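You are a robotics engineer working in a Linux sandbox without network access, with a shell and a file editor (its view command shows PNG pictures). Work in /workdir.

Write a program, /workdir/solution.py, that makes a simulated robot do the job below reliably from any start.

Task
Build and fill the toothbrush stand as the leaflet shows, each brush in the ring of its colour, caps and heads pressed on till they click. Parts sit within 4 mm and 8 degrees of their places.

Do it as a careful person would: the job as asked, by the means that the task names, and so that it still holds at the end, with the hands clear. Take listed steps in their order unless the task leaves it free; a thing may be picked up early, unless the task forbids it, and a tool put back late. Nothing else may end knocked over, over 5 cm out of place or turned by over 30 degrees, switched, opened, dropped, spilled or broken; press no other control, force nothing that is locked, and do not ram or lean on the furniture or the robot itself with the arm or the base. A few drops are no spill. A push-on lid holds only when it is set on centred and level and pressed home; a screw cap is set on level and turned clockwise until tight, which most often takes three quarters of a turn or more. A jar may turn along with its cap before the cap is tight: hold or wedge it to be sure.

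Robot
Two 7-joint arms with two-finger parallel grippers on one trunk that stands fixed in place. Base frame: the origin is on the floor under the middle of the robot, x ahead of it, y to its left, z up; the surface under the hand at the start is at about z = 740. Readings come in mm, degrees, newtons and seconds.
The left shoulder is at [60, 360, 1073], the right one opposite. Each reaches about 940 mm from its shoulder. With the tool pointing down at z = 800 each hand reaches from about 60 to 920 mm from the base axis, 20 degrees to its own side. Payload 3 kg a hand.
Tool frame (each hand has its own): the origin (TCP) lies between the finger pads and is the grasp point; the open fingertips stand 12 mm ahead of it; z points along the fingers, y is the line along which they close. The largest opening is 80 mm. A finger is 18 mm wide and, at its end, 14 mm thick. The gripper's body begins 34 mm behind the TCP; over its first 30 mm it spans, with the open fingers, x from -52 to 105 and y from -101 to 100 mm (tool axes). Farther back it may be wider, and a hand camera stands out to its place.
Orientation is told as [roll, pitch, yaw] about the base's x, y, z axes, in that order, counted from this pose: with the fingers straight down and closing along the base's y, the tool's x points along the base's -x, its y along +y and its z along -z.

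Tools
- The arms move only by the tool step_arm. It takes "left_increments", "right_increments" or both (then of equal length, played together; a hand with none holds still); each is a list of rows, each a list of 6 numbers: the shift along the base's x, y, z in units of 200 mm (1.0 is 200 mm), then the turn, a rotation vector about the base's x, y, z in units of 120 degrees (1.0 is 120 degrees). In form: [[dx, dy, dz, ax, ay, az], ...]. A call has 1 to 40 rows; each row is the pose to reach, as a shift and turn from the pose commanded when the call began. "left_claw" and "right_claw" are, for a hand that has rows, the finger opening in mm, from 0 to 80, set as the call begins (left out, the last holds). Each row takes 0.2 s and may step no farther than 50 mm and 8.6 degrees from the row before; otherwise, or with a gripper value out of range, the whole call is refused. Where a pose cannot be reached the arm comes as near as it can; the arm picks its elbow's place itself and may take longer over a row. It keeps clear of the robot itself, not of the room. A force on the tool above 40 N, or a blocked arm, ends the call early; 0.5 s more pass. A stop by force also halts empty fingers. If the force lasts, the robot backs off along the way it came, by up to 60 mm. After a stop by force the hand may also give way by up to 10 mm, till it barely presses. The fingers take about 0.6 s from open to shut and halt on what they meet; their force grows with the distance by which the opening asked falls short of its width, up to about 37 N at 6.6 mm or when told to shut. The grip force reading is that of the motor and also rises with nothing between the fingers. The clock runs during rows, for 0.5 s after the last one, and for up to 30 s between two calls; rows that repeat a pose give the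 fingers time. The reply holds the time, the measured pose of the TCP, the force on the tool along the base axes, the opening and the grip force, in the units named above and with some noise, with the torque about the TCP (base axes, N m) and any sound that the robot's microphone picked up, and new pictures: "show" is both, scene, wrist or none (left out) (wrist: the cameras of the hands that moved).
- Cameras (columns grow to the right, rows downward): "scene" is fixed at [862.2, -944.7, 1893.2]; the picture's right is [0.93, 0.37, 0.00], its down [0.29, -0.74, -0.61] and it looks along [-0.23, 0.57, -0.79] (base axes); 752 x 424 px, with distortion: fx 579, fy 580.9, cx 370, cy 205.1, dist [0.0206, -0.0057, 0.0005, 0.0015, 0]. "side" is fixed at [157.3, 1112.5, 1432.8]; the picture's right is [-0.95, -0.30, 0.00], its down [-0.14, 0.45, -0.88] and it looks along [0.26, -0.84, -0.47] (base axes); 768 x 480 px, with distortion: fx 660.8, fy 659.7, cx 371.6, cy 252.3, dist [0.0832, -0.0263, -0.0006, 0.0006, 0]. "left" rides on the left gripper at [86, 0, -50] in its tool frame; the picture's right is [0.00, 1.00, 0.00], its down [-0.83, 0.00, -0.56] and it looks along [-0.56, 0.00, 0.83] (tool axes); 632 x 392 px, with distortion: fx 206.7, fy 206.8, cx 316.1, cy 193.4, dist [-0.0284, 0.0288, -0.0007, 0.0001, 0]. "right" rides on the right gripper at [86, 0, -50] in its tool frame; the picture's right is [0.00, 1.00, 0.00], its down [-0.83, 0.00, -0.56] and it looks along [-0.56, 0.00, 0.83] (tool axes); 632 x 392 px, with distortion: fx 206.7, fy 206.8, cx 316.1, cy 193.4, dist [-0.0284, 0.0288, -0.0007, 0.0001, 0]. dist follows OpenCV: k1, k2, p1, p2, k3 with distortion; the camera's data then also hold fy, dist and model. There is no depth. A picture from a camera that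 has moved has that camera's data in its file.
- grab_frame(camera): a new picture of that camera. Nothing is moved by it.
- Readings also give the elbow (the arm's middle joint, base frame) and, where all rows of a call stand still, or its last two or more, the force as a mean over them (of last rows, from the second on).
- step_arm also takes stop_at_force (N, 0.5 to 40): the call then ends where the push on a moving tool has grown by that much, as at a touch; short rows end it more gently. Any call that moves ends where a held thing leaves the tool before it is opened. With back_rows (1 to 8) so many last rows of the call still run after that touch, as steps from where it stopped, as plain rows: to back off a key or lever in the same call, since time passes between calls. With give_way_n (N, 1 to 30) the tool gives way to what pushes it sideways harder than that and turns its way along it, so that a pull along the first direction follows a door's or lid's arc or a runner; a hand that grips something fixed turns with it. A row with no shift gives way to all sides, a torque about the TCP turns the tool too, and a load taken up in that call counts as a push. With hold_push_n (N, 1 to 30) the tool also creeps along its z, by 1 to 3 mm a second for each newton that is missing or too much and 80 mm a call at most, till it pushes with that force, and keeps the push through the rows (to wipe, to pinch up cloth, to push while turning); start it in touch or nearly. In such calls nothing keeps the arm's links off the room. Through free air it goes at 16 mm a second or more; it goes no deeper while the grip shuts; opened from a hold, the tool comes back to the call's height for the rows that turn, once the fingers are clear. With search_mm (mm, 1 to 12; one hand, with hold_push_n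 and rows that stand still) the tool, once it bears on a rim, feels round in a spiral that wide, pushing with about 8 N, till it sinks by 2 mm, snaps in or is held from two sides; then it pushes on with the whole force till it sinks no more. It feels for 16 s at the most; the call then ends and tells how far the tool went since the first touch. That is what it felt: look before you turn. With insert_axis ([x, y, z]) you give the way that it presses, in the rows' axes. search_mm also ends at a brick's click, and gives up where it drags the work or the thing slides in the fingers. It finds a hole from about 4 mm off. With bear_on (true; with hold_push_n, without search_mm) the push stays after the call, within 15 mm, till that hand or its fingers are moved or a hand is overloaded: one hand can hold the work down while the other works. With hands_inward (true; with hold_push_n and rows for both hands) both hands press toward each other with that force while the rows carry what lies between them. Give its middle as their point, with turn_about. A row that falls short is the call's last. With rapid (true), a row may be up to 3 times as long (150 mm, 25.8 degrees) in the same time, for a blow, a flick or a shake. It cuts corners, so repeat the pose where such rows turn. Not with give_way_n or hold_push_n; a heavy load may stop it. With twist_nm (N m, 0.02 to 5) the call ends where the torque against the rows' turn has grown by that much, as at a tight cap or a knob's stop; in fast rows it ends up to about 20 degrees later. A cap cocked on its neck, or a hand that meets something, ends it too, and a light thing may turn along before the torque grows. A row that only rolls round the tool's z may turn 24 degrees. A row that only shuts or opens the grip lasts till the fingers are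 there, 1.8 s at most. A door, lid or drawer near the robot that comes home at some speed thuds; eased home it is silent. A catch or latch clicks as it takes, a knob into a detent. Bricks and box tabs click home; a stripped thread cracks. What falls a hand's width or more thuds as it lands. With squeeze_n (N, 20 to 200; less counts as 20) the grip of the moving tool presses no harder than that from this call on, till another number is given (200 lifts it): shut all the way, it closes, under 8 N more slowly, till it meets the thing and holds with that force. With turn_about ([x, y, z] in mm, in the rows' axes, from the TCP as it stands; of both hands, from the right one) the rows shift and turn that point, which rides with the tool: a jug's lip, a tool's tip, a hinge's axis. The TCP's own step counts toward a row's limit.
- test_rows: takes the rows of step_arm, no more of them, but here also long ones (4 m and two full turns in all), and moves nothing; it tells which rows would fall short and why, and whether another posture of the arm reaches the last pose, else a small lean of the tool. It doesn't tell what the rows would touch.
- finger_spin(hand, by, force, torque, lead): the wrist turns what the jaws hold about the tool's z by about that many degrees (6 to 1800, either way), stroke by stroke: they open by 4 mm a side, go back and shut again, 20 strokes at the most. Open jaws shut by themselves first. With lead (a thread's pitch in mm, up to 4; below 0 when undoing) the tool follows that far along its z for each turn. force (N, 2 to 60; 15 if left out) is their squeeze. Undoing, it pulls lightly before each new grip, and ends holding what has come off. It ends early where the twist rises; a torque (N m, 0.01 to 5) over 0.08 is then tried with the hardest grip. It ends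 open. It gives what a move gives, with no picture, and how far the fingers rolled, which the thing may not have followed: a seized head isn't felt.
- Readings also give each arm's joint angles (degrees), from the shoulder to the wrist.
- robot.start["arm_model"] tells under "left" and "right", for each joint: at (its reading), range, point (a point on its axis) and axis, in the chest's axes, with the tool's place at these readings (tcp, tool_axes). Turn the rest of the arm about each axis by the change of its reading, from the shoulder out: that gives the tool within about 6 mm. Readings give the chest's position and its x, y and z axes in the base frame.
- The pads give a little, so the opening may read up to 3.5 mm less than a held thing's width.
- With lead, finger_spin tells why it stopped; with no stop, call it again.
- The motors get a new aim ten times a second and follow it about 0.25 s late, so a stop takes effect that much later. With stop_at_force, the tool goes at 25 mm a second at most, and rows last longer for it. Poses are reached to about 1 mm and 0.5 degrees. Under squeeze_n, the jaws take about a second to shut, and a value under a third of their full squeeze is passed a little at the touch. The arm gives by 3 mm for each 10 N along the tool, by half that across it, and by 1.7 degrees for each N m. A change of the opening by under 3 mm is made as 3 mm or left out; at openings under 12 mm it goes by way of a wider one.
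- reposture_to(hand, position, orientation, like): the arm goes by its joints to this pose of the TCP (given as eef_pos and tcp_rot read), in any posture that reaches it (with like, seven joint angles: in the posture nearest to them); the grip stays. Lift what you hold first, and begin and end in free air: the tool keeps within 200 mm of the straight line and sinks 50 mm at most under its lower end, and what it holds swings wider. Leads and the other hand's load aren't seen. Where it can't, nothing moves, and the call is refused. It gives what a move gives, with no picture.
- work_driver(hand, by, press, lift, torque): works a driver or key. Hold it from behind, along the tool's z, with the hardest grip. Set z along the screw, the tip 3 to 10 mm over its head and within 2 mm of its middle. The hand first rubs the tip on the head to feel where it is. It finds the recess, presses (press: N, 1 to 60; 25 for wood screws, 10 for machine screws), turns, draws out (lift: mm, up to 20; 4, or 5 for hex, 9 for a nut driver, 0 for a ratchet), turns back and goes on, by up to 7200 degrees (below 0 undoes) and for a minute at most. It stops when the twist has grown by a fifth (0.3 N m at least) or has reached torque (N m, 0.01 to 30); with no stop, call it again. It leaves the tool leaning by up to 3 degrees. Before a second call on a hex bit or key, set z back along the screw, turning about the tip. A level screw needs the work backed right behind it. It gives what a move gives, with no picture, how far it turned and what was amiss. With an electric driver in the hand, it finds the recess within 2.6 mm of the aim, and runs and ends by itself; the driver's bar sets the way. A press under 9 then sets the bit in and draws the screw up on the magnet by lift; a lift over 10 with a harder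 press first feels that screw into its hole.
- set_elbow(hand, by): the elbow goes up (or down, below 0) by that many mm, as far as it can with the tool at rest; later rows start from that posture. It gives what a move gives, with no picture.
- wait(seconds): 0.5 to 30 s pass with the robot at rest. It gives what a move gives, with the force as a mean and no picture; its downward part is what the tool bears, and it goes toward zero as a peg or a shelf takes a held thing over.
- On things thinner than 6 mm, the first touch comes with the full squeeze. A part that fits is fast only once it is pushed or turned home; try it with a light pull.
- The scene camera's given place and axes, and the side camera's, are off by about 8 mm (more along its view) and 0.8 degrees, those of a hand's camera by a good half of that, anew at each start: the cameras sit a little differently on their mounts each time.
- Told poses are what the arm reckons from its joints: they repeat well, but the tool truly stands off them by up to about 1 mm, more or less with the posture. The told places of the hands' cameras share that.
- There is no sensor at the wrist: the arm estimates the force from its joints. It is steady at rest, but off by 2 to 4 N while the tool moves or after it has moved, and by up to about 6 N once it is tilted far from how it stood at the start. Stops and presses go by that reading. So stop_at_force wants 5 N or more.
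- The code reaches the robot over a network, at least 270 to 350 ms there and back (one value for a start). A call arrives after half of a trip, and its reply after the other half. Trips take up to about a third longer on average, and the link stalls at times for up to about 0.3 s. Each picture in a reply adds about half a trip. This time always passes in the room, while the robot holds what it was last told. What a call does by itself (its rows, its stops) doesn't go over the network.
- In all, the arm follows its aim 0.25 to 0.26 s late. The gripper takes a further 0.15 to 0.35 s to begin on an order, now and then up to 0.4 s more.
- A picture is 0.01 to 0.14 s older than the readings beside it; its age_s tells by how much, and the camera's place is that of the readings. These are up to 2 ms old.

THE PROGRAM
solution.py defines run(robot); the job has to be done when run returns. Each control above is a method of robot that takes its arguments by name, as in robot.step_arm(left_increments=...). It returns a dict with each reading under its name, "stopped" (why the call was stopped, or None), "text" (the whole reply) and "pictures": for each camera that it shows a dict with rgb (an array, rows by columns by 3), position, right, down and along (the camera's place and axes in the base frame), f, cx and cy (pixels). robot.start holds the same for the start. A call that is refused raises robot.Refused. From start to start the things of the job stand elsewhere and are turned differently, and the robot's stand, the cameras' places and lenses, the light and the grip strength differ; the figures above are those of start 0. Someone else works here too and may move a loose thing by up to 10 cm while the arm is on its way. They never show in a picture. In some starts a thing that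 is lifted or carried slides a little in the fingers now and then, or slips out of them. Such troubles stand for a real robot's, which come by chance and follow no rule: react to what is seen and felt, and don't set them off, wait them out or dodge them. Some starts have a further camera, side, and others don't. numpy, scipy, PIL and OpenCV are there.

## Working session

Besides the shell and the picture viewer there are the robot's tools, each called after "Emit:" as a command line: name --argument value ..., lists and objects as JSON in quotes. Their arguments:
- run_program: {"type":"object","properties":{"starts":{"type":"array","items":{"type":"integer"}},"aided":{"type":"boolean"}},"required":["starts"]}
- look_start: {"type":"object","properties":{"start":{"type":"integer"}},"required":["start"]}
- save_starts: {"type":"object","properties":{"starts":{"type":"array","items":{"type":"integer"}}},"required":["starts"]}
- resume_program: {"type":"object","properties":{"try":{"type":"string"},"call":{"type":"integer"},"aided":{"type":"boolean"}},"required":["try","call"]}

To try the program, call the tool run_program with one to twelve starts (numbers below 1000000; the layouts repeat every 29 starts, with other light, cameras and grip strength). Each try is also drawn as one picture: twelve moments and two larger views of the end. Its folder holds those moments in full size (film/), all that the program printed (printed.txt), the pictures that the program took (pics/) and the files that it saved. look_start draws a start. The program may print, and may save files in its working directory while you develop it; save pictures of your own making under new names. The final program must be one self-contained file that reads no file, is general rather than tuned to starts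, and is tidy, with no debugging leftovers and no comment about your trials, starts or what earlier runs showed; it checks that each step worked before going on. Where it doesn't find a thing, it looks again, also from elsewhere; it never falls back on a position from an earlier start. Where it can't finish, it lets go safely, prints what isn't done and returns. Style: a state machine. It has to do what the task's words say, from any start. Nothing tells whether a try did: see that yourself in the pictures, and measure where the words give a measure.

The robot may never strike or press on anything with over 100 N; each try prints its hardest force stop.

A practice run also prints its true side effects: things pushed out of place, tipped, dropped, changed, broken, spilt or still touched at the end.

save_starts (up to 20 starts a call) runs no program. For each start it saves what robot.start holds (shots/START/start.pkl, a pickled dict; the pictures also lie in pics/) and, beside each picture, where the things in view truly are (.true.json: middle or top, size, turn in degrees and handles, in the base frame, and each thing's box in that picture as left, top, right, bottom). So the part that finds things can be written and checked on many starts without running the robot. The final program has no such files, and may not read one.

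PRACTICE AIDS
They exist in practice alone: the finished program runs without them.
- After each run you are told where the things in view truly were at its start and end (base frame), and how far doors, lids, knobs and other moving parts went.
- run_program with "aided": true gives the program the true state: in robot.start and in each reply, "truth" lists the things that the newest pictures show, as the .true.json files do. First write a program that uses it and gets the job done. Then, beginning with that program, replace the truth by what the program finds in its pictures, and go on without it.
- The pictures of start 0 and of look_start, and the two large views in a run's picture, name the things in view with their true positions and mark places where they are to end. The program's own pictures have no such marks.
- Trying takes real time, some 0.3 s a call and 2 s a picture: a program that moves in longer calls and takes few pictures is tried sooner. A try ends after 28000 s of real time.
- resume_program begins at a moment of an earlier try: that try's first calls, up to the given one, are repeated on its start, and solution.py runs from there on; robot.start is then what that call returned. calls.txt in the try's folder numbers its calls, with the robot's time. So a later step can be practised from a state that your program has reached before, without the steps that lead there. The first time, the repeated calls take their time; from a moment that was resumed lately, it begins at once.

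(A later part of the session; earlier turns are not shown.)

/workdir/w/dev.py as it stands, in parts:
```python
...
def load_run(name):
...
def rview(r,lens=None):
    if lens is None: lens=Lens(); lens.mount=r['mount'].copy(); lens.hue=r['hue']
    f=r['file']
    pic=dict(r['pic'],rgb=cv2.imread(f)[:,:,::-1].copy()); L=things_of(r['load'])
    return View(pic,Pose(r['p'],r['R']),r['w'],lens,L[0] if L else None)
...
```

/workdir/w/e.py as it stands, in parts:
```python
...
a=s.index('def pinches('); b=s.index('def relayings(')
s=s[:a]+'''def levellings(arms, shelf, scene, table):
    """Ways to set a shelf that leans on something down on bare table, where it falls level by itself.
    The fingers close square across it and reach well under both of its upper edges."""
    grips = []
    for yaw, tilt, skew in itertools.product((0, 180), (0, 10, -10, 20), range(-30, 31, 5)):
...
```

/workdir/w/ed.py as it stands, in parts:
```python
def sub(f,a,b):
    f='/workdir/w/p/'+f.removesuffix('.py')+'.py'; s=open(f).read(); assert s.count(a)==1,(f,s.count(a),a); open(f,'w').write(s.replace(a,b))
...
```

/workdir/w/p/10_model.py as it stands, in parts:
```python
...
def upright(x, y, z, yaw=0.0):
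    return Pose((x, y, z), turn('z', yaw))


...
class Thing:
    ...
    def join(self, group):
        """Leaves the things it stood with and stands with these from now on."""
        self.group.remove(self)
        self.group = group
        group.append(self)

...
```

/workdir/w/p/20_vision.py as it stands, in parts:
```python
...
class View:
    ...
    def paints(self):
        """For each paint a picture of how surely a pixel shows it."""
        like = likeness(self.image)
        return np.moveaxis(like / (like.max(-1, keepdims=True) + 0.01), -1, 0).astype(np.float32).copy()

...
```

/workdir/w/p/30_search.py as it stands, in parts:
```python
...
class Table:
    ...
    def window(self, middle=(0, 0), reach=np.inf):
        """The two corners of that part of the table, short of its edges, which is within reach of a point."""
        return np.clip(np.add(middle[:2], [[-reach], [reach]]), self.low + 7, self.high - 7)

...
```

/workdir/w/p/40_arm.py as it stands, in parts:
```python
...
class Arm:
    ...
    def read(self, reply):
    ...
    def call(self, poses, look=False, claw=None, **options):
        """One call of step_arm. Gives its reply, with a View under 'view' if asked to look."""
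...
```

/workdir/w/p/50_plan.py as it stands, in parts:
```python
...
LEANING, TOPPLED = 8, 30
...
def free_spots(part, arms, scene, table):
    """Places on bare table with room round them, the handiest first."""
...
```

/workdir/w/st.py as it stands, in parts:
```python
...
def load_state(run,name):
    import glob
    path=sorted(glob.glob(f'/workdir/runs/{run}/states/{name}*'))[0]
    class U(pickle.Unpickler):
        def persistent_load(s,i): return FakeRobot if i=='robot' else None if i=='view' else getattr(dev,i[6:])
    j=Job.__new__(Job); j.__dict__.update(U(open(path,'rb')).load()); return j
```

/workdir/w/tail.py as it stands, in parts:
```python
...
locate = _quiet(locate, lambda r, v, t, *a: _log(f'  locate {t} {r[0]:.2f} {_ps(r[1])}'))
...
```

```bash
cd /workdir/w && sed -n 1,330p p/60_job.py
```

```text
# ---------------------------------------------------------------------------------- job

Step = collections.namedtuple('Step', 'kind colour place')
# The leaflet's steps in their order, each with the place of the part's foot on the base.
STEPS = ([Step('board', 'white', (x, 40, 8)) for x in (-122, 122)] + [Step('shelf', 'white', (0, 40, 66))]
         + [Step('cap', 'white', (x, 40, 76)) for x in (-122, 122)]
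         + [Step(kind, colour, (x, 40, z)) for kind, z in (('handle', 8), ('head', 120)) for colour, x in RINGS.items()]
         + [Step('timer', 'white', (28, -36, 8)), Step('dispenser', 'white', (-28, -36, 8))]
         + [Step('cup', 'white', (x, -36, 18)) for x in (-96, 96)])
# Rounds of places to look over the table from: x, y, heading and tilt for the left hand.
OUTLOOKS = (((470, 480, 0, 20), (560, 340, 60, 15), (620, 330, 0, 5), (560, 220, -70, 15), (400, 130, 0, 20)),
            ((420, 560, -40, 15), (660, 480, -30, 0), (640, 100, 20, 0), (380, 60, 50, 20)))
OUTLOOK_HEIGHT = 1090
# Beliefs from which a thing counts as found, and as worth a nearer look.
SURE, LEAD = 0.45, 0.25
MOST_TRIES, MOST_MISSES, MOST_DRAWS = 20, 4, 4


class GiveUp(Exception):
    """The present step cannot be done."""


class Job:
    """The state machine: each state is a method that gives the next state."""

    def __init__(self, robot):
        self.robot = robot
        self.arms = [Arm(robot, name) for name in ('left', 'right')]
        self.unseen = expected_groups()
        self.base = self.unseen[0][0]
        self.scene, self.walls, self.table, self.views = [], [], None, []
        self.placed, self.clicked, self.lost, self.doubted, self.setbacks = {}, set(), [], [], []
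        self.arm, self.step, self.way, self.part, self.trails = self.arms[0], None, None, None, {}
        self.rounds = self.tries = self.misses = self.slides = self.inspections = 0
        self.first_pose, self.draws, self.giving_up = None, MOST_DRAWS, False

    def run(self):
        state = self.survey
        while state:
            try:
                state = state()
            except Slipped:
                state = self.slipped
            except (Blocked, self.robot.Refused):
                state = self.back_off
            except Exception as reason:
                print(f'Giving up: {reason!r}')
                state = self.report if state in (self.give_up, self.finish) else self.give_up

    # ------------------------------------------------------------------- moving

    @property
    def obstacles(self):
        return self.scene + self.walls

    def count_try(self):
        self.tries += 1
        if self.tries > MOST_TRIES:
            raise GiveUp('too many tries at one step')

    def go(self, goal, look=False, claw=None):
        return self.arm.move(*self.arm.route(goal, self.obstacles, claw), look=look, claw=claw)

    def park(self):
        self.go(self.arm.home)
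        self.arm.untwist()

    def use(self, arm):
        """Changes to that arm, after taking the other out of its way."""
        if arm is not self.arm:
            self.park()
            self.arm = arm

    # ------------------------------------------------------------------ looking

    def look_over_table(self):
        """Views of the whole table, from both hands."""
        views, outlooks = [], OUTLOOKS[self.rounds % len(OUTLOOKS)]
        self.rounds += 1
        for arm in self.arms:
            arm.move(arm.pose.raised(max(0, OUTLOOK_HEIGHT - arm.pose.p[2])), claw=None if arm.part else 80)
        self.arms[1].move(self.arms[1].home)
        for arm in self.arms:
            for x, y, yaw, tilt in outlooks:
                arm.raise_elbow()
                outlook = Pose((x, arm.side * y, OUTLOOK_HEIGHT), stance(arm.side * yaw, tilt))
                with contextlib.suppress(Blocked):
                    views.append(arm.move(outlook, look=True))
            arm.move(arm.home)
            arm.untwist()
        return views

    def look_round(self, point, distance, tilts):
        """Views of a point from headings well apart, with about these tilts of the tool."""
        arm, views = self.arm, []
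        for tilt in tilts:
            arm.raise_elbow()
            tools = [tool for tool in arm.viewpoints(point, distance, tilt, self.obstacles)
                     if all(abs(wrap(heading(tool) - heading(view.tool))) > 65 for view in views)]
            for tool in tools[:8]:
                if arm.can_follow(arm.route(tool, self.obstacles, 80)):
                    views.append(self.go(tool, look=True, claw=None if arm.part else 80))
                    break
        return views

    def look_at(self, thing, distance, tilts):
        """Views of a thing from the hand that is better placed for it."""
        if not self.arm.part:
            self.use(min(self.arms, key=lambda arm: length(thing.centre - arm.shoulder) - 80 * (arm is self.arm)))
        return self.look_round(thing.centre, distance, tilts)

    def calibrate(self, groups):
        wholes = [as_one(group) for group in groups]
        adjust(self.views, dict.fromkeys(wholes, STANDING), wholes, (7, 5, 4, 3, 2, 1.5), calibrate=True)
        for group, whole in zip(groups, wholes):
            group[0].carry_to(whole.pose)

    def track(self, views, thing, freedom=None, reaches=(5, 3, 2, 1.5)):
        """Refits a thing that should be near its known pose, and tells whether it may be there."""
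        start = thing.pose
        if freedom is None:
            freedom = ASKEW if thing.height is None else CLOSE_UP
            thing.level()
        adjust(views, {thing: freedom}, self.scene, reaches)
        share, count = quality(views, thing, self.scene)
        seen = share >= 0.4 or share >= 0.25 and coverage(views, thing, self.scene) > 0.8
        if not seen or count < 12:
            thing.pose = start
        return seen or count < 12

    def track_stand(self):
        """Refits the base and what the present part goes on to. Tells whether the base is still there."""
        for anchor in (thing for thing in self.base.group if thing.kind in ('base', 'shelf')):
            start = anchor.pose
            if quality(self.views, anchor, self.scene)[1] < 80:
                continue
            if self.track(self.views, anchor, STAND) or self.track(self.views, anchor, STANDING, (20, 12, 8, 5, 3, 2)):
                pose, anchor.pose = anchor.pose, start
                for thing in self.base.group:
                    if thing is anchor or thing.height > anchor.height:
                        thing.pose = pose * start.inverse() * thing.pose
            elif anchor is self.base:
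                self.lost.append(anchor)
                return False
        for guide in self.guides():
            if guide.kind != 'shelf' and quality(self.views, guide, self.scene)[1] > 20:
                self.track(self.views, guide, GUIDED)
        return True

    def notice_moves(self):
        """Counts as lost, once each, the loose parts that the last view should show and does not."""
        for thing in self.scene:
            if thing.kind in HANDLING and len(thing.group) == 1 and thing not in (self.part, *self.lost, *self.doubted):
                if is_gone(self.views[-1], thing, self.scene):
                    self.lost.append(thing)
                    self.doubted.append(thing)

    def admit(self, group):
        """Takes a group of things that has been seen for the first time into the scene."""
        self.unseen.remove(group)
        self.scene += [thing for thing in group if thing not in self.scene]
        for kind in ('handle', 'head') if group[0].kind == 'rack' else ():
            assign_colours(self.views, [thing for thing in group if thing.kind == kind], self.scene)

    def seek(self, reach, least):
        """Looks in the views for the first lost thing, that far round its last place. Gives the belief
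        in what it finds, and moves the thing there if that is at least so high."""
        thing = self.lost[0]
        group, is_part = thing.group, thing.kind in HANDLING
        if len(group) > 1 and group is not self.base.group or not is_part:
            share, pose = search_group(self.views, group, self.scene, *self.table.window(group[0].centre, reach))
            if share > (SURE if is_part else least):
                group[0].carry_to(pose)
            if not is_part or belief(self.views, thing, self.scene) > 0.6:
                return share
        hints = [thing.pose, thing.origin] if thing.origin else [thing.pose]
        if thing in self.spare_parts():
            hints += [self.seat().raised(height) for height in (0, 5, HANDLING[thing.kind].entry)]
        low, high = np.minimum(self.table.window(thing.centre, reach), (OUT_OF_REACH, np.inf))
        share, pose = locate(self.views, thing, self.scene, low, high, hints)
        if share > least:
            thing.join([])
            thing.pose, thing.height = pose, None
        return share

    # -------------------------------------------------------- the present step

    def spare_parts(self):
        """The parts that the present step could use."""
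        return [thing for thing in self.scene if self.step and (thing.kind, thing.colour) == self.step[:2]
                and thing not in self.placed.values()]

    def guides(self):
        """The placed parts that the present part goes on to."""
        kind, _, (x, _, _) = self.step
        return [part for step, part in self.placed.items() if step.kind == RESTS_ON.get(kind)
                and ('shelf' in (kind, step.kind) or step.place[0] == x)]

    def seat(self):
        """The pose in which the present step's part is to end."""
        seat, guides = self.base.pose * Pose(self.step.place), self.guides()
        if not guides:
            return seat
        if self.step.kind == 'handle':
            points = guides[0].pose.apply([(self.step.place[0], 0, 10)])
        else:
            points = np.array([guide.pose.apply((0, 0, guide.solids[-1 if guide.kind == 'board' else -2].z1))
                               for guide in guides])
        yaw = seat.yaw
        if len(points) == 2:
            yaw += wrap(np.degrees(np.arctan2(*(points[1] - points[0])[1::-1])) - yaw, 180)
        rise = np.mean([guide.pose.p[2] - guide.height for guide in guides])
        return upright(*points.mean(0)[:2], TABLE + self.step.place[2] + rise, yaw)

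    def in_seat(self, part, height=0.0):
        """Whether a part stands in the present step's seat, or no more than height over it."""
        error, symmetry = self.seat().inverse() * part.pose, HANDLING[part.kind].symmetry
        turned = 0 if symmetry is ANY_WAY else min(abs(wrap(error.yaw - spin)) for spin in symmetry)
        return length(error.p - np.clip(error.p[2], 0, height) * UP) < 3.2 and error.lean < 6 and turned < 5

    def target(self):
        end = self.way.end
        return self.seat() * Pose(R=turn('z', end.spin)) if self.way.to_seat else end.pose

    @property
    def entry(self):
        return HANDLING[self.part.kind].entry if self.way.to_seat else 0

    @property
    def clicks(self):
        return HANDLING[self.part.kind].clicks and self.way.to_seat

    def tool_for(self, height):
        """The tool's pose that has the held part at this height over its target."""
        return self.target().raised(height) * self.arm.in_hand.inverse()

    def height(self):
        return self.part.pose.p[2] - self.target().p[2]

    def headroom(self, tool):
        """How far the tool has to rise for the fingers to be over the part."""
        return self.part.points[:, 2].max() - tool.p[2] + finger_drop(tool.R) + 2

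    # ------------------------------------------------- states: finding the things

    def survey(self):
        self.views += self.look_over_table()
        return self.identify

    def identify(self):
        """Finds the things in the survey's views: first large ones, which calibrate the cameras."""
        self.table = Table(self.views)
        low, high = self.table.window()
        self.walls = [Thing('wall', upright(self.table.high[0] + 60, 0, TABLE), solids=[box(0, 700, 50, 900, 'grey')])]
        if self.base not in self.scene:
            for group in self.unseen[:3]:
                group[0].carry_to(search_group(self.views, group, self.scene, low, high)[1])
            self.calibrate(self.unseen[:3])
        for group in list(self.unseen):
            share, pose = search_group(self.views, group, self.scene, low, high)
            group[0].carry_to(pose)
            if share > SURE:
                self.admit(group)
        self.table = Table(self.views, self.scene)
        if self.unseen and self.rounds < len(OUTLOOKS):
            return self.survey
        if self.base not in self.scene:
            raise GiveUp('the base was not found')
        return self.refine

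    def refine(self):
        """Calibrates both cameras on near views of the base."""
        for arm in self.arms[::-1]:
            self.use(arm)
            self.views += self.look_round(self.base.pose.p, 230, (20, 20, 20, 20))
        self.calibrate([thing.group for thing in self.scene if thing is thing.group[0] and thing.kind != 'leaflet'])
        self.first_pose = self.base.pose
        self.lost = [group[0] for group in self.unseen if group[0].kind != 'leaflet']
        self.scene += [member for thing in self.lost for member in thing.group]
        return self.next_step

    def draw_near(self):
        """Slides the base nearer if it lies at the very end of the arms' reach."""
        for way in drawings(self.arms, self.base, self.first_pose, self.obstacles):
            arm, tool = way.arm, self.base.pose * way.grip.pose
            self.use(arm)
            if arm.can_follow(arm.route(tool.raised(50), self.obstacles) + [tool, way.end.pose * way.grip.pose]):
                self.draws -= 1
                self.lost.insert(0, self.base)
                if self.track([self.go(tool.raised(50), True, way.opening)], self.base, STAND):
                    arm.feel(self.base.pose * way.grip.pose, 10, 3.0)
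                    if not arm.stopped:
                        arm.grip(0)
                        if way.holds_at(arm.opening):
                            arm.feel(arm.pose.shifted((way.end.pose.p - self.base.pose.p) * (1, 1, 0)), 20, 2.5)
                        arm.grip(way.opening)
                    arm.move(arm.pose.raised(60))
                return self.next_step
        self.draws = 0
        return self.next_step

    def find(self):
        """Looks for a lost thing round the place where it was last thought to be."""
        thing = self.lost[0]
        self.count_try()
        self.views = self.look_at(thing, 320, (20, 5, 20))
        if thing.kind in HANDLING:
            self.trails.setdefault(thing, thing.pose)
            return self.examine if self.seek(230, LEAD) > LEAD else self.scan
        if self.seek(160, SURE) <= SURE:
            return self.scan
        if self.lost.pop(0).group in self.unseen:
            self.admit(thing.group)
        return self.next_step

    def scan(self):
        """Looks for a lost thing on the whole table."""
        self.views = self.look_over_table()
        self.seek(2000, 0.1)
        return self.find

    def examine(self):
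        """Looks closely at a part from all round, to see how it stands or lies."""
        part = self.lost[0]
        self.views = self.look_at(part, 200, (5, -12, 20, -12))
        share = self.seek(50 + part.radius, LEAD)
        if share > LEAD and part.height is None:
            orient(self.views, part, self.scene)
```

```bash
cd /workdir/w && sed -n 331,640p p/60_job.py
```

```text
            share = belief(self.views, part, self.scene)
        if share <= SURE:
            if self.tries % 3 == 2:
                return self.scan
            part.pose = self.trails.get(part, part.pose) if self.tries % 3 == 0 else part.pose
            return self.find
        self.trails.pop(self.lost.pop(0), None)
        return self.next_step

    # ------------------------------------------------------ states: doing a step

    def next_step(self):
        """Ticks off a part that is in its seat and goes on with what is most urgent."""
        if self.giving_up:
            return self.finish
        if self.lost:
            return self.find
        if self.arm.part:
            return self.carry
        if self.draws:
            return self.draw_near
        for part in self.spare_parts():
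            if part in self.clicked or (self.in_seat(part) and not HANDLING[part.kind].clicks):
                part.join(self.base.group)
                part.height, self.placed[self.step] = TABLE + self.step.place[2], part
                break
        step = next((step for step in STEPS if step not in self.placed), None)
        if step is None:
            return self.inspect if self.inspections < 2 else self.finish
        if step != self.step:
            self.step, self.tries, self.setbacks = step, 0, []
        return self.plan

    def plan(self):
        """Picks the part, the arm and the grip for the present step."""
        self.count_try()
        self.arm.raise_elbow()
        if self.arm.is_twisted:
            self.park()
        for thing in self.base.group:
            thing.level()

        def cost(way):
            yaw = heading(way.part.pose * way.grip.pose)
            return way.cost + 8 * sum(arm is way.arm and abs(wrap(yaw - tried)) < 25 for arm, tried in self.setbacks)

        spare = self.spare_parts()
        parts = [part for part in spare if self.in_seat(part, HANDLING[part.kind].entry)] or spare
        lots = ways_to_seat(self.arms, parts, self.seat(), self.obstacles, self.table)
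        for way in (way for lot in lots for way in sorted(lot, key=cost)):
            pick, place = way.part.pose * way.grip.pose, way.end.pose * way.grip.pose
            self.use(way.arm)
            over = [tool.raised(max(pick.p[2], place.p[2]) + 100 - tool.p[2]) for tool in (pick, place)]
            if self.arm.can_follow(self.arm.route(over[0], self.obstacles) + [pick] + over + [place]):
                self.way, self.part = way, way.part
                return self.approach
        if length(self.arm.pose.p - self.arm.home.p) < 20:
            raise GiveUp('no hand can get at the part')
        self.park()
        return self.plan

    def approach(self):
        """Comes down over the part, measuring it on the way."""
        part, self.views = self.part, []
        for gap in (60, 8):
            tool = part.pose * self.way.grip.pose
            goal = tool.raised(self.headroom(tool) + gap)
            self.views.append(self.arm.move(goal, look=True) if self.views else self.go(goal, True, self.way.opening))
            if not self.track(self.views, part):
                self.lost.append(part)
            self.notice_moves()
            if self.lost:
                return self.next_step
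        return self.grasp if self.way.opening else self.push

    def push(self):
        """Lowers the shut fingers beside the part and pushes it along."""
        arm, way = self.arm, self.way
        self.setbacks.append((arm, heading(arm.pose)))
        self.lost.append(self.part)
        arm.feel(self.part.pose * way.grip.pose, 10, 3.0)
        if not arm.stopped:
            arm.feel(way.end.pose * way.grip.pose, 12, 2.0)
        arm.move(arm.pose.raised(60), step=15)
        return self.next_step

    def grasp(self):
        """Lowers the fingers round the part, shuts them (gently at first unless it stands) and measures how it sits."""
        arm, part, over = self.arm, self.part, self.arm.pose
        tool = part.pose * self.way.grip.pose
        arm.move(Pose((*tool.p[:2], over.p[2] - 4), tool.R))
        arm.feel(tool, 10, 3.5)
        if not arm.stopped:
            self.views.append(arm.look())
            if self.track(self.views[-1:], part) and self.track(self.views, part):
                if part.pose.lean > LEANING:
                    arm.grip(0, squeeze=20)
                view = not arm.stopped and arm.grip(0, look=True)
                if not arm.stopped and self.way.holds_at(arm.opening):
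                    adjust([view], {part: (0.1, 2, 0.03, 0.3, 0.05, 1)}, self.scene, frame=arm.pose)
                    self.scene.remove(part)
                    part.join([])
                    arm.hold(part)
                    self.misses = self.slides = 0
                    return self.lower if self.clicks and self.in_seat(part, self.entry - 3) else self.carry
                arm.grip(self.way.opening)
        self.setbacks.append((arm, heading(tool)))
        self.lost.append(part)
        arm.move(Pose((*arm.pose.p[:2], over.p[2] + 40), over.R))
        return self.next_step

    def carry(self):
        if self.way.to_seat and crowding(self.tool_for(0), self.way.opening, self.obstacles) == np.inf:
            return self.set_down
        self.views = [self.go(self.tool_for(self.entry + 40), look=True)]
        if self.way.to_seat:
            return self.align
        self.arm.move(self.tool_for(14))
        return self.lower

    def align(self):
        """Brings the part down towards its counterpart, measuring both on the way."""
        arm = self.arm
        for gap in (24, 9):
            if not self.track_stand():
                return self.next_step
            self.views.append(arm.move(self.tool_for(self.entry + gap), look=True))
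            pose = self.slides < 3 and shifted_in_hand(self.views[-2:], self.scene, self.misses > 0)
            if pose and self.part.kind == 'cap':
                if self.tries < 6:
                    return self.set_down
            elif pose:
                self.part.pose, arm.in_hand = pose, arm.pose.inverse() * pose
                self.slides += 1
                return self.carry
        return self.insert if self.track_stand() else self.next_step

    def insert(self):
        """Brings the part to rest just over the way in, as often as it takes to be exact."""
        arm, goal, error = self.arm, self.tool_for(self.entry + 2), np.zeros(3)
        for allowed in (0.35, 0.4, 0.45, 0.55, 0.7):
            aim = goal.shifted(error / 2)
            poses = [aim.shifted((2.5, 2.5, 5))] + [aim.raised(height) for height in (4, 3, 2, 1, 0)]
            arm.call(poses, stop_at_force=12)
            if arm.stopped or arm.pose.p[2] > aim.p[2] + 2:
                return self.missed
            error = (self.part.pose.p - self.target().p) * (1, 1, 0)
            if length(error) < allowed:
                break
        return self.lower

    def lower(self):
        """Lowers the part till it bears on something, and a little harder if it sticks on its way in."""
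        arm = self.arm
        arm.feel(arm.pose.raised(-self.height() - (7 if self.way.to_seat else 13)), 8, 1.2 if self.entry < 30 else 2.0)
        if not self.way.to_seat:
            return self.release
        if self.clicks:
            return self.press if self.height() < self.entry - 2.5 else self.missed
        if 2.5 < self.height() < self.entry - 0.8:
            arm.feel(arm.pose.raised(-self.height() - 9), 15, 1.2)
        return self.release if self.height() < min(self.entry, 10) - 3.5 else self.missed

    def missed(self):
        """The part stands on a rim: by turns it is measured anew and feels for the way in."""
        arm, height = self.arm, self.height()
        self.misses, self.slides = self.misses + 1, 0
        if self.misses > MOST_MISSES:
            return self.set_down
        if self.misses % 2 == 0:
            arm.call([arm.pose] * 3, hold_push_n=10, search_mm=3, insert_axis=[0, 0, -1])
            if self.height() < height - 1.8:
                return self.lower
        self.views = [arm.move(arm.pose.raised(self.entry + 40 - self.height()), look=True, step=15)]
        return self.align

    def press(self):
        """Presses a cap or a head on till it clicks."""
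        for force, depth in ((26, 14), (34, 24)):
            if not self.arm.heard_click:
                self.arm.feel(self.arm.pose.raised(-max(0, self.height()) - depth), force, 1.0)
        astray = self.part.kind == 'head' and not self.arm.heard_click and abs(self.height()) > 3
        return self.missed if astray else self.release

    def push_home(self):
        """Presses with shut fingertips on a cap that sits on its pin but has not clicked."""
        arm, top = self.arm, self.part.pose.apply((0, 0, self.part.skeleton[:, 2].max()))
        axes = arm.pose.R
        tool = Pose(top - axes @ (FINGER_HALF_WIDTH * np.clip(-12 * axes[2, 0], -1, 1), 0, FINGER_TIP), axes)
        arm.grip(0)
        arm.move(tool.raised(20), tool.raised(6), step=15)
        arm.feel(tool.raised(-22), 32, 1.0)
        if arm.heard_click or length(arm.pose.p - tool.p) < 4:
            self.clicked.add(self.part)
        arm.move(tool.raised(50), step=15)
        return self.next_step

    def set_down(self):
        """Chooses a bare place for the held part, so that it can be taken anew."""
        arm, part = self.arm, self.part
        self.count_try()
        arm.move(arm.pose.raised(np.clip(self.entry + 40 - self.height(), 0, 120)), step=15)
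        grip = Grip(arm.in_hand.inverse(), self.way.grip.width, 0)
        ends = table_ends(part, free_spots(part, [arm], self.obstacles, self.table), self.obstacles, self.table)
        for way in best(transfers([arm], part, [grip], ends, self.obstacles), count=40):
            if arm.can_follow(arm.route(way.end.pose * grip.pose, self.obstacles)):
                self.way = way
                return self.carry
        raise GiveUp('no place to set the part down')

    def release(self):
        arm, part, target = self.arm, self.part, self.target()
        if self.clicks and arm.heard_click:
            self.clicked.add(part)
        arm.grip(self.way.opening)
        part.pose, part.height = target, None
        self.scene.append(part)
        return self.verify

    def verify(self):
        """Draws the hand off the part and checks where the part has stayed."""
        arm, part = self.arm, self.part
        over = arm.pose.raised(self.headroom(arm.pose))
        self.views = [arm.move(over.raised(gap), look=True, step=15) for gap in (6, 50)]
        self.notice_moves()
        if not self.way.to_seat:
            part.pose = part.pose.raised(TABLE - part.points[:, 2].min())
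            if part.origin.lean < LEANING and self.track(self.views, part, STANDING) \
                    and belief(self.views, part, self.scene) > SURE:
                part.height = TABLE
                return self.next_step
            self.lost.insert(0, part)
            return self.finish if self.giving_up else self.examine
        self.track_stand()
        part.pose = self.target()
        if part not in self.clicked:
            if not self.track(self.views, part, LET_GO):
                self.lost.append(part)
            elif part.kind == 'cap' and self.in_seat(part, 4):
                return self.push_home
        return self.next_step

    def inspect(self):
        """Looks round the finished stand and takes up again any step whose part has left it."""
        self.inspections += 1
        self.views = self.look_at(self.base, 330, (5, -12, 5))
        if self.track_stand():
            for step, part in list(self.placed.items()):
                if part not in self.clicked and quality(self.views, part, self.scene)[1] > 40 \
                        and coverage(self.views, part, self.scene) < 0.2:
                    del self.placed[step]
                    self.step, self.tries = step, 0
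                    self.lost.append(part)
        return self.next_step if self.lost else self.finish

    # ----------------------------------------------------------- states: trouble

    def slipped(self):
        """The part has fallen out of the fingers."""
        part = self.part
        part.pose, part.height = upright(*part.centre[:2], TABLE, part.pose.yaw), None
        self.scene.append(part)
        self.lost.insert(0, part)
        self.arm.move(self.arm.pose.raised(60), claw=self.way.opening)
        self.robot.wait(seconds=3)
        return self.next_step

    def back_off(self):
        """The arm was held up: it gets out of there and tries again."""
        arm = self.arm
        if arm.part and self.clicks and arm.heard_click:
            return self.release
        self.setbacks.append((arm, heading(arm.pose)))
        with contextlib.suppress(Blocked, self.robot.Refused):
            arm.move(arm.way_out(self.obstacles))
            arm.raise_elbow()
        self.count_try()
        if not self.first_pose:
            return self.refine if self.base in self.scene else self.survey
        return self.set_down if arm.part else self.next_step

    def give_up(self):
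        """Sets down what the hand holds, or failing that lowers it on to whatever is under it."""
        arm, first = self.arm, not self.giving_up
        self.giving_up, self.tries = True, 0
        if arm.part and first:
            return self.set_down
        if arm.part:
            with contextlib.suppress(Slipped, Blocked, self.robot.Refused):
                arm.feel(arm.pose.raised(TABLE - 5 - arm.part.points[:, 2].min()), 8, 4.0)
                arm.grip(self.way.opening)
                arm.move(arm.pose.raised(120))
        return self.finish

    def finish(self):
        """Takes the hand away from the work."""
        try:
            self.go(self.arm.home)
        except (Slipped, Blocked, self.robot.Refused):
            print('A hand could not be taken back to its place.')
        return self.report

    def report(self):
        missing = [str(Thing(step.kind, Pose(), step.colour)) for step in STEPS if step not in self.placed]
        print(f'Not done: {", ".join(missing)}.' if missing else 'The stand is built and filled.')


def run(robot):
    Job(robot).run()
```

```bash
cd /workdir/w && cp -r p p_old11 && cat ed.py && python3 - <<'E'
import ast,glob,collections
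s=''.join(open(f).read() for f in sorted(glob.glob('/workdir/w/p/*.py')))
t=ast.parse(s)
c=collections.Counter()
for n in t.body:
    if isinstance(n,(ast.FunctionDef,ast.ClassDef)):
        c[n.name]+=1
        if isinstance(n,ast.ClassDef):
            m=collections.Counter(x.name for x in n.body if isinstance(x,ast.FunctionDef))
            attrs={x.attr for x in ast.walk(n) if isinstance(x,ast.Attribute) and isinstance(x.ctx,ast.Store) and isinstance(x.value,ast.Name) and x.value.id=='self'}
            print(n.name,[k for k,v in m.items() if v>1],attrs&set(m))
    elif isinstance(n,ast.Assign):
        for x in ast.walk(n.targets[0]):
            if isinstance(x,ast.Name): c[x.id]+=1
print([k for k,v in c.items() if v>1])
used=collections.Counter(x.id for x in ast.walk(t) if isinstance(x,ast.Name) and isinstance(x.ctx,ast.Load))
print('unused',[k for k in c if not used[k]])
# locals that shadow globals and are also called
for f in ast.walk(t):
    if isinstance(f,ast.FunctionDef):
        st={x.id for x in ast.walk(f) if isinstance(x,ast.Name) and isinstance(x.ctx,ast.Store)}|{a.arg for a in f.args.args}
        called={x.func.id for x in ast.walk(f) if isinstance(x,ast.Call) and isinstance(x.func,ast.Name)}
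        sh=st&set(c)
        if sh: print('shadow',f.name,sh,'CALLED' if sh&called else '')
E
grep -n "LEANING" p/*; python3 -m pyflakes --version; python3 -m pylint --version
```

```text
def sub(f,a,b):
    f='/workdir/w/p/'+f.removesuffix('.py')+'.py'; s=open(f).read(); assert s.count(a)==1,(f,s.count(a),a); open(f,'w').write(s.replace(a,b))
def method(f,name,text):
    import re
    f='/workdir/w/p/'+f.removesuffix('.py')+'.py'; s=open(f).read()
    m=re.search(r'^( *)def '+name+r'\(.*?(?=^\1(?:def |@|class |# ---)|^(?:def |class |@|# ---|[A-Z_]+ ?[=,])|\Z)',s,re.S|re.M); assert m,name
    old=m.group(0); tail=old[len(old.rstrip('\n')):]
    open(f,'w').write(s[:m.start()]+text.strip('\n')+tail+s[m.end():])
Pose [] set()
Solid [] set()
Thing [] set()
Lens [] set()
View [] set()
Edges [] set()
Plan [] set()
Table [] set()
Slipped [] set()
Blocked [] set()
Arm [] set()
Transfer [] set()
GiveUp [] set()
Job [] set()
['LEANING']
unused ['run']
shadow shifted_in_hand {'best'} 
shadow candidates {'best'} 
shadow table_ends {'hover'} 
shadow measure {'best'} 
shadow route {'best'} 
shadow late_rise {'best'} 
p/20_vision.py:203:LEANING = (6, 6, 6, 8, 8, 8)
p/30_search.py:200:        results.append(fitted_belief(views, trial, others, LEANING))
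p/50_plan.py:24:LEANING, TOPPLED = 8, 30
p/50_plan.py:340:    yield remedied(levellings, [part for part in parts if part.kind == 'shelf' and part.pose.lean > LEANING])
p/60_job.py:426:                if part.pose.lean > LEANING:
p/60_job.py:558:            if part.origin.lean < LEANING and self.track(self.views, part, STANDING) \
python3.13: No module named pyflakes
python3.13: No module named pylint
```

```bash
cd /workdir/w && python3 - <<'E'
from ed import *
sub('20_vision','LEANING = (6, 6, 6, 8, 8, 8)','PROPPED = (6, 6, 6, 8, 8, 8)')
sub('30_search','others, LEANING))','others, PROPPED))')
sub('20_vision',"-1, 0).astype(np.float32).copy()","-1, 0).astype(np.float16, order='C')")
E
cat > lint.py <<'E'
import ast,glob,collections,builtins,symtable
s=''.join(open(f).read() for f in sorted(glob.glob('/workdir/w/p/*.py')))
t=ast.parse(s)
c=collections.Counter()
for n in t.body:
    if isinstance(n,(ast.FunctionDef,ast.ClassDef)): c[n.name]+=1
    elif isinstance(n,ast.Assign):
        for x in ast.walk(n.targets[0]):
            if isinstance(x,ast.Name): c[x.id]+=1
    elif isinstance(n,(ast.Import,ast.ImportFrom)):
        for a in n.names: c[a.asname or a.name]+=1
print('twice',[k for k,v in c.items() if v>1])
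def walk(tb):
    for sy in tb.get_symbols():
        if sy.is_global() and sy.is_referenced() and sy.get_name() not in c and not hasattr(builtins,sy.get_name()): print('undefined',tb.get_name(),sy.get_name())
        if tb.get_type()=='function' and sy.is_local() and not sy.is_referenced() and sy.get_name() not in('_','self') and not any(sy.get_name() in [x.get_name() for x in ch.get_symbols()] for ch in tb.get_children()): print('unused local',tb.get_name(),sy.get_name())
    for ch in tb.get_children(): walk(ch)
walk(symtable.symtable(s,'x','exec'))
# calls of top-level functions: argument counts
fs={n.name:n for n in t.body if isinstance(n,ast.FunctionDef)}
ms=collections.defaultdict(list)
for n in t.body:
    if isinstance(n,ast.ClassDef):
        for m in n.body:
            if isinstance(m,ast.FunctionDef): ms[m.name].append(m)
def ok(f,call,skip):
    if any(isinstance(a,ast.Starred) for a in call.args) or any(k.arg is None for k in call.keywords): return True
    names=[a.arg for a in f.args.args][skip:]; need=names[:len(names)-len(f.args.defaults)]
    given=set(names[:len(call.args)])|{k.arg for k in call.keywords}
    if len(call.args)>len(names) and not f.args.vararg: return False
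    if not f.args.kwarg and not {k.arg for k in call.keywords}<=set(names)|{a.arg for a in f.args.kwonlyargs}: return False
    return set(need)<=given
for x in ast.walk(t):
    if isinstance(x,ast.Call):
        if isinstance(x.func,ast.Name) and x.func.id in fs and not ok(fs[x.func.id],x,0): print('args',x.lineno,x.func.id)
        if isinstance(x.func,ast.Attribute) and x.func.attr in ms and not any(ok(m,x,1) for m in ms[x.func.attr]): print('args',x.lineno,x.func.attr)
stored={x.attr for x in ast.walk(t) if isinstance(x,ast.Attribute) and isinstance(x.ctx,ast.Store)}|set(ms)
loaded={x.attr for x in ast.walk(t) if isinstance(x,ast.Attribute) and isinstance(x.ctx,ast.Load)}
print('never read',stored-loaded)
print('never set',sorted({x.attr for x in ast.walk(t) if isinstance(x,ast.Attribute) and isinstance(x.ctx,ast.Load) and not(isinstance(x.value,ast.Name) and x.value.id in('np','cv2','math','itertools','functools','heapq','copy','collections','contextlib','Rotation'))}-stored))
print('long',[i for i,l in enumerate(s.splitlines()) if len(l)>120])
E
python3 lint.py; cat st.py; ls /workdir/runs | tail -30; ls /workdir/runs/045_start*/states 2>/dev/null| grep -c find
```

```text
twice []
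undefined top index
undefined top name
undefined top yaw
undefined top x
undefined top kind
undefined top z
undefined top colour
unused local genexpr .0
unused local genexpr .0
unused local creases side
unused local genexpr .0
unused local genexpr .0
unused local distance local
unused local genexpr .0
unused local genexpr .0
unused local update side
unused local update near
unused local update z0
unused local update far
unused local update z1
unused local genexpr .0
unused local genexpr .0
unused local genexpr .0
unused local genexpr .0
unused local quality thing
unused local quality scene
unused local adjust scene
unused local adjust frame
unused local genexpr .0
unused local genexpr .0
unused local genexpr .0
unused local __init__ known
unused local genexpr .0
unused local genexpr .0
unused local genexpr .0
unused local genexpr .0
unused local lookalikes half
unused local genexpr .0
unused local as_one anchor
unused local assign_colours column
unused local assign_colours row
unused local genexpr .0
unused local hand_fingers half
unused local between shift
unused local through step
unused local through angle
unused local genexpr .0
unused local genexpr .0
unused local route pull
unused local route height
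unused local genexpr .0
unused local genexpr .0
unused local genexpr .0
unused local seat_ends seat
unused local genexpr .0
unused local genexpr .0
unused local rightings lean
unused local rightings slack
unused local genexpr .0
unused local levellings table
unused local levellings axes
unused local levellings edge
unused local levellings others
unused local genexpr .0
unused local genexpr .0
unused local genexpr .0
unused local genexpr .0
unused local genexpr .0
unused local remedied remedy
unused local genexpr .0
unused local genexpr .0
unused local admit kind
unused local guides kind
unused local guides x
unused local genexpr .0
unused local genexpr .0
unused local genexpr .0
unused local genexpr .0
unused local verify over
args 2130 insert
args 2099 insert
args 1828 insert
never read {'__init__', '__str__', '__mul__'}
never set ['Refused', 'T', 'add', 'all', 'any', 'append', 'argmax', 'as_matrix', 'as_rotvec', 'astype', 'bend', 'default_rng', 'det', 'fromkeys', 'get', 'heading', 'holds', 'index', 'inner', 'items', 'max', 'mean', 'min', 'norm', 'permutation', 'place', 'pop', 'ravel', 'remove', 'reposture_to', 'reshape', 'roll', 'set_elbow', 'setdefault', 'solve', 'spare', 'spin', 'start', 'step_arm', 'sum', 'symmetry', 'test_rows', 'tip', 'tolist', 'twist', 'values', 'wait', 'width', 'widths']
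long []
from dev import *
import dev, geo
class FakeRobot:
    Refused=Exception
def load_state(run,name):
    import glob
    path=sorted(glob.glob(f'/workdir/runs/{run}/states/{name}*'))[0]
    class U(pickle.Unpickler):
        def persistent_load(s,i): return FakeRobot if i=='robot' else None if i=='view' else getattr(dev,i[6:])
    j=Job.__new__(Job); j.__dict__.update(U(open(path,'rb')).load()); return j
039_start521
040_start511
041_start511
042_start515
043_start513
044_start501
045_start519
045_start520
045_start522
045_start523
045_start524
045_start525
045_start526
045_start527
045_start528
045_start529
045_start541
045_start542
046_start530
046_start531
046_start532
046_start533
046_start534
046_start535
046_start536
046_start537
046_start538
046_start539
046_start540
046_start543
4
```

```bash
cd /workdir && for s in 535 538 543; do ls runs/046_start$s; tail -n 4 runs/046_start$s/printed.txt 2>/dev/null| cut -c1-200; ls runs/046_start$s/states | tail -3; done; cat w/tail.py; cat w/dev.py; grep -c -E "find|examine" runs/04[56]_*/printed.txt
```

```text
log.txt
pics
printed.txt
solution.py
states
slipped #75 shelf ; find #77 shelf shelf [771.7; plan #92 shelf ; 
0092_plan.pkl
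0100_carry.pkl
0108_plan.pkl
log.txt
pics
printed.txt
solution.py
states
shift #46 board; 
0072_plan.pkl
0079_carry.pkl
0088_plan.pkl
log.txt
pics
printed.txt
solution.py
states
find #90 cap cap [459.1 3; 
0074_carry.pkl
0083_plan.pkl
0090_find.pkl


# ======================= development wrapper
import pickle as _pk, time as _tm, traceback as _tb
np.set_printoptions(suppress=True, linewidth=200, precision=1)
_LOG = []; _G = dict(n=0, t=0, job=None, truth=[], views=[])
def _log(*a):
    with open('log.txt', 'a') as f: print(*a, file=f)
def _ps(P): return f'{P.p} y{P.yaw:.1f} l{P.lean:.1f}'
def _snap(j):
    return [(t.kind, t.colour, t.pose.p.copy(), t.pose.R.copy()) for t in j.scene]
_call = Arm.call
def _c(self, poses, look=False, claw=None, **o):
    goal = poses[-1]
    try: r = _call(self, poses, look, claw, **o)
    except Slipped:
        _log('   SLIPPED', self.pose.p, self.opening, self.stopped); raise
    _log(f"   #{_G['n']} t{r['t']:.0f} {self.name[0]} n{len(poses)} {self.pose.p} h{heading(self.pose):.0f}/{180-self.pose.lean:.0f} e{self.pose.p-goal.p} {length(to_vector(self.pose.R@goal.R.T)):.1f} F{r[self.name+'_wrist_force']} w{self.opening} q3:{self.joints[2]:.0f}",
         o or '', r.get('heard') or '', (self.stopped or '')[15:(260 if 'search_mm' in o else 75)], 'LOOK' if look else '')
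    if look:
        v = r['view']; v.n = _G['n']; v.rec = dict(n=_G['n'], hand=self.name, pic={k: x for k, x in r['pictures'][self.name].items() if k != 'rgb'}, p=self.pose.p, R=self.pose.R, w=self.opening, state=_G.get('state'), truth=r.get('truth'),
            mount=self.lens.mount.copy(), hue=self.lens.hue, scene=_snap(_G['job']), q=r[self.name + '_joint angles'], load=[(t.kind, t.colour, t.pose.p.copy(), t.pose.R.copy()) for t in v.load])
        _G['views'].append(v.rec)
    return r
Arm.call = _c
_cf = Arm.can_follow
def _cf2(self, goals):
    r = _cf(self, goals)
    if not r: _log('   cannot follow', self.name, goals[-1].p, round(heading(goals[-1])), _G['last'].get('text', '')[:300].replace('\n', ' | '))
    return r
Arm.can_follow = _cf2
_adjust = adjust
def adjust(views, freedoms, scene, *a, **k):
    old = {t: t.pose for t in freedoms}
    _adjust(views, freedoms, scene, *a, **k)
    if k.get('calibrate'): _log('  calib', [(x.name, np.round(x.lens.mount, 2).tolist()) for x in _G['job'].arms])
    elif not _G.get('quiet'):
        for t in freedoms:
            q = quality(views, t, scene); ax = views[-1].tool.R
            _log(f'  fit {t} v{len(views)} d(tool){np.round((t.pose.p-old[t].p)@ax,2).tolist()} r{to_vector(t.pose.R@old[t].R.T)@ax} -> {_ps(t.pose)} q{q[0]:.2f}/{q[1]} c{coverage(views,t,scene):.2f}')
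_search = search
def search(views, thing, *a, **k):
    q = _G.get('quiet'); _G['quiet'] = True; t0 = _tm.process_time()
    try: r = _search(views, thing, *a, **k)
    finally: _G['quiet'] = q
    _log(f'  search {thing} {r[0]:.2f} {_ps(r[1])} {_tm.process_time()-t0:.1f}s'); return r
def _quiet(f, tell):
    def g(*a, **k):
        q = _G.get('quiet'); _G['quiet'] = True; t0 = _tm.process_time()
        try: r = f(*a, **k)
        finally: _G['quiet'] = q
        tell(r, *a); return r
    return g
def _tell_shift(r, views, *a):
    if r:
        l = views[-1].load[0].pose; ax = stance(heading(views[-1].tool)); _log(f'  SHIFT {(r.p-l.p)@ax} r{to_vector(r.R@l.R.T)@ax}'); print(f"shift #{_G['n']} {views[-1].load[0].kind}", end='; ')
shifted_in_hand = _quiet(shifted_in_hand, _tell_shift)
locate = _quiet(locate, lambda r, v, t, *a: _log(f'  locate {t} {r[0]:.2f} {_ps(r[1])}'))
orient = _quiet(orient, lambda r, v, t, S: _log(f'  orient {t} {_ps(t.pose)} centre {t.centre} axis {np.round(t.pose.R[:,2],2).tolist()} b{belief(v,t,S):.2f}'))
_STATES = [n for n, f in vars(Job).items() if callable(f) and n not in ('run', '__init__') and f.__code__.co_firstlineno >= Job.survey.__code__.co_firstlineno and f.__code__.co_argcount == 1]
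def _wrap(name, f):
    def g(self):
        _G['state'] = name
        extra = ''
        if name == 'approach': w = self.way; extra = f'{w.part} {w.arm.name} cost {w.cost:.1f} spin {w.end.spin} end {w.end.pose.p} tilt {180-(w.part.pose*w.grip.pose).lean:.0f}>{180-(w.end.pose*w.grip.pose).lean:.0f}'
        if name in ('press', 'release', 'missed', 'lower'): extra = f'height {self.height():.1f} err(tool) {(self.part.pose.p-self.target().p)@stance(heading(self.arm.pose))} heard {self.arm.heard_click}'
        if name in ('find', 'examine'): extra = f'{self.lost[0]} {_ps(self.lost[0].pose)}'
        if name == 'insert': extra = f'target {_ps(self.target())}'
        _log(f"== {name} #{_G['n']} {self.step and (self.step.kind, self.step.colour, self.step.place[0])} {extra}")
        if name in ('missed', 'find', 'scan', 'slipped', 'back_off', 'give_up', 'set_down') or (name == 'plan' and self.tries): print(name, f"#{_G['n']}", self.step and self.step.kind, extra[:12], end='; ')
        if name in ('plan', 'find', 'slipped', 'inspect', 'carry'): _save(self, name)
        try: return f(self)
        except (Slipped, Blocked, GiveUp, self.robot.Refused): raise
        except Exception: _log(_tb.format_exc()); print(_tb.format_exc()[-600:]); raise
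    g.__name__ = name
    return g
def _save(j, name):
    import io, os
    class P(_pk.Pickler):
        def persistent_id(s, o):
            if o is j.robot: return 'robot'
            if isinstance(o, View): return 'view'
            if isinstance(o, type) and o.__name__ in globals() and o.__module__ == Job.__module__: return 'class:' + o.__name__
    os.makedirs('states', exist_ok=True)
    with open(f"states/{_G['n']:04d}_{name}.pkl", 'wb') as f: P(f).dump(vars(j))
def _load(path, robot):
    class U(_pk.Unpickler):
        def persistent_load(s, i): return robot if i == 'robot' else None if i == 'view' else globals()[i[6:]]
    return U(open(path, 'rb')).load()
for _n in _STATES: setattr(Job, _n, _wrap(_n, getattr(Job, _n)))
class _Robot:
    def __init__(s, r): s._r = r
    def __getattr__(s, k):
        f = getattr(s._r, k)
        if k in ('start', 'Refused'): return f
        def g(**kw):
            _G['n'] += 1
            try: _G['last'] = r = f(**kw)
            except s._r.Refused as e: _log('   REFUSED', k, e); raise
            return r
        return g
def run(robot):
    t0 = _tm.process_time(); robot = _Robot(robot)
    if RESUME:
        j = Job.__new__(Job); j.__dict__.update(_load(RESUME, robot)); j.views = []
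        _G['n'] = int(RESUME.split('/')[-1][:4]); j.survey = getattr(j, RESUME.split('/')[-1][5:-4])
        for a in j.arms: a.read(robot.start)
    else: j = Job(robot)
    _G['job'] = j
    try: j.run()
    except Exception: _log(_tb.format_exc()); print(_tb.format_exc()[-600:])
    finally:
        _pk.dump(_G['views'], open('views.pkl', 'wb')); print(f"| placed {len(j.placed)} calls {_G['n']} cpu {_tm.process_time()-t0:.0f}")
import glob, pickle, sys, time
for _f in sorted(glob.glob('/workdir/w/p/*.py')): exec(compile(open(_f).read(),_f,'exec'))
np.set_printoptions(suppress=True,linewidth=200,precision=2)
def rpy(r): return Rotation.from_euler('xyz',r,degrees=True).as_matrix()@np.diag([-1.,1,-1])
def lenses(M=None):
    L={h:Lens() for h in('left','right')}
    for h in M or (): L[h].mount=M[h].copy()
    return L
def mkview(d,mounts): return View(d['pic'],Pose(d['pos'],rpy(d['rot'])),d.get('w',80),mounts[d['hand']])
KN={'bamboo base':'base','brush shelf':'shelf','pin cap':'cap','rinsing cup':'cup','sand timer':'timer','side board':'board','toothpaste dispenser':'dispenser'}
def from_truth(T,fixtures=True):
    S=[]
    for t in T:
        n=t['name']; col='white'
        if n in KN: k=KN[n]
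        else: col,_,k=n.split()
        S.append(Thing(k,upright(t['centre'][0],t['centre'][1],t['foot_top_z'][0],t['yaw']),col))
    if fixtures:
        B=[t for t in S if t.kind=='board']
        if len(B)==2: S.append(Thing('holder',upright(*(B[0].pose.p+B[1].pose.p)[:2]/2,740,B[0].pose.yaw)))
        for t in [t for t in S if t.kind=='shelf']: S.append(Thing('rest',upright(*t.pose.p[:2],740,t.pose.yaw)))
        H={t.colour:t for t in S if t.kind=='handle'}
        if len(H)==4:
            d=H['blue'].pose.p-H['green'].pose.p; yaw=np.degrees(np.arctan2(d[1],d[0])); c=np.mean([t.pose.p for t in H.values()],0)
            P=upright(c[0],c[1],740,yaw)*Pose((0,-20,0)); S=[t for t in S if t.kind!='head']; S.append(Thing('rack',P))
            for x,col in zip((-75,-25,25,75),('blue','pink','orange','green')): S.append(Thing('head',P*Pose((x,-29,6)),col))
    return S
def overlay(view,things,scene,f=3,crop=None,gain=1.25):
    im=np.clip(view.image*gain*(0.6+0.4*view.usable[...,None]),0,255).astype(np.uint8)
    im=cv2.resize(im,None,fx=f,fy=f,interpolation=cv2.INTER_CUBIC)
    for t in things:
        e=Edges(view,t,scene)
        if not len(e.points): continue
        for u,ok in zip(e.placed()[1],e.matched()):
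            c=tuple(int(v) for v in np.round((u+.5)*f-.5)); cv2.circle(im,c,1,(0,255,0) if ok else (255,0,0),-1)
    if crop is not None: im=im[max(0,int(crop[1]*f)):int(crop[3]*f),max(0,int(crop[0]*f)):int(crop[2]*f)]
    return im
def save(n,rgb): cv2.imwrite(n,rgb[:,:,::-1])
def tile(ims,cols):
    h=max(i.shape[0] for i in ims); w=max(i.shape[1] for i in ims)
    ims=[np.pad(i,((0,h-i.shape[0]),(0,w-i.shape[1]),(0,0))) for i in ims]
    while len(ims)%cols: ims.append(ims[0]*0)
    return np.vstack([np.hstack(ims[i:i+cols]) for i in range(0,len(ims),cols)])
def run_data(s):
    D=pickle.load(open(f'/workdir/runs/008_start{s}/D.pkl','rb')); T={}
    for d in D:
        if d['tag']=='survey':
            for t in d['truth']: T[(t['name'],tuple(t['centre']))]=t
    return D,list(T.values())
def things_of(rows):
    return [Thing(k,Pose(p,R),c) for k,c,p,R in rows]
def load_run(name):
    import os
    d=glob.glob(f'/workdir/runs/{name}*')[0]; R=pickle.load(open(d+'/views.pkl','rb')); out={}
    F=sorted((f for f in glob.glob(d+'/pics/*.png') if '/000_' not in f),key=lambda f:int(os.path.basename(f).split('_')[0]))
    import json
    J=[json.load(open(f[:-4]+'.json')) for f in F]; i=0
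    for r in R:
        for k in range(i,len(F)):
            if np.abs(np.array(J[k]['position'])-np.array(r['pic']['position'])).max()<0.06: i=k+1; r['file']=F[k]; out[r['n']]=r; break
    return out
def rview(r,lens=None):
    if lens is None: lens=Lens(); lens.mount=r['mount'].copy(); lens.hue=r['hue']
    f=r['file']
    pic=dict(r['pic'],rgb=cv2.imread(f)[:,:,::-1].copy()); L=things_of(r['load'])
    return View(pic,Pose(r['p'],r['R']),r['w'],lens,L[0] if L else None)
def zoom(view,things,scene,at,half=(70,50),f=4):
    u=view.project(np.asarray(at,float)); u=np.clip(u,half,view.size-np.array(half))
    return overlay(view,things,scene,f,(u[0]-half[0],u[1]-half[1],u[0]+half[0],u[1]+half[1]))
runs/045_start519/printed.txt:0
runs/045_start520/printed.txt:0
runs/045_start522/printed.txt:0
runs/045_start523/printed.txt:1
runs/045_start524/printed.txt:0
runs/045_start525/printed.txt:0
runs/045_start526/printed.txt:0
runs/045_start527/printed.txt:1
runs/045_start528/printed.txt:0
runs/045_start529/printed.txt:1
runs/045_start541/printed.txt:0
runs/045_start542/printed.txt:0
runs/046_start530/printed.txt:1
runs/046_start531/printed.txt:1
runs/046_start532/printed.txt:1
runs/046_start533/printed.txt:0
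runs/046_start534/printed.txt:0
runs/046_start535/printed.txt:1
runs/046_start536/printed.txt:1
runs/046_start537/printed.txt:0
runs/046_start538/printed.txt:0
runs/046_start539/printed.txt:0
runs/046_start540/printed.txt:1
runs/046_start543/printed.txt:1
```

```bash
cd /workdir/w && ls ../runs/046_start531/states | grep find; grep -n -E "locate|== find|== examine" ../runs/046_start531/log.txt | head; cat > t55.py <<'E'
from st import *
run='046_start531'
import os
name=[f for f in sorted(os.listdir(f'/workdir/runs/{run}/states')) if 'find' in f][0]
j=load_state(run,name[:-4]); R=load_run(run); n=int(name[:4])
V=[rview(r) for k,r in R.items() if k>n and r['state']=='find'][:3]
part=j.lost[0]; print(part,len(V),V[0].paints.dtype,V[0].paints.flags.c_contiguous)
t=time.process_time()
s,p=locate(V,part,j.scene,*j.table.window(part.centre,230),[part.pose]); print(round(s,3),p.p,p.lean,time.process_time()-t)
far=copy.copy(part); far.pose=upright(*free_spots(part,j.arms,j.scene,j.table)[6])
t=time.process_time()
s,p=locate(V,far,[t for t in j.scene if t is not part],*j.table.window(far.centre,40),[far.pose]); print(round(s,3),p.p,p.lean,time.process_time()-t)
E
python3 t55.py
```

```text
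0300_find.pkl
680:== find #300 ('cup', 'white', -96) cup [433.  163.7 740. ] y38.7 l0.0
698:  locate cup 0.96 [428.2 207.4 766.4] y117.8 l94.0
699:== examine #306 ('cup', 'white', -96) cup [428.2 207.4 766.4] y117.8 l94.0
717:  locate cup 0.95 [428.  207.8 767.4] y116.4 l93.8
783:== examine #342 ('cup', 'white', 96) cup [365.  40. 740.] y26.4 l0.0
802:  locate cup 0.89 [366.7  39.8 740.2] y26.3 l0.4
cup 3 float16 True
0.958 [428.24 207.37 766.4 ] 94.01932720523345 5.864639967
0.002 [ 380.44 -171.35  740.87] 18.037354037399876 2.439645466
```

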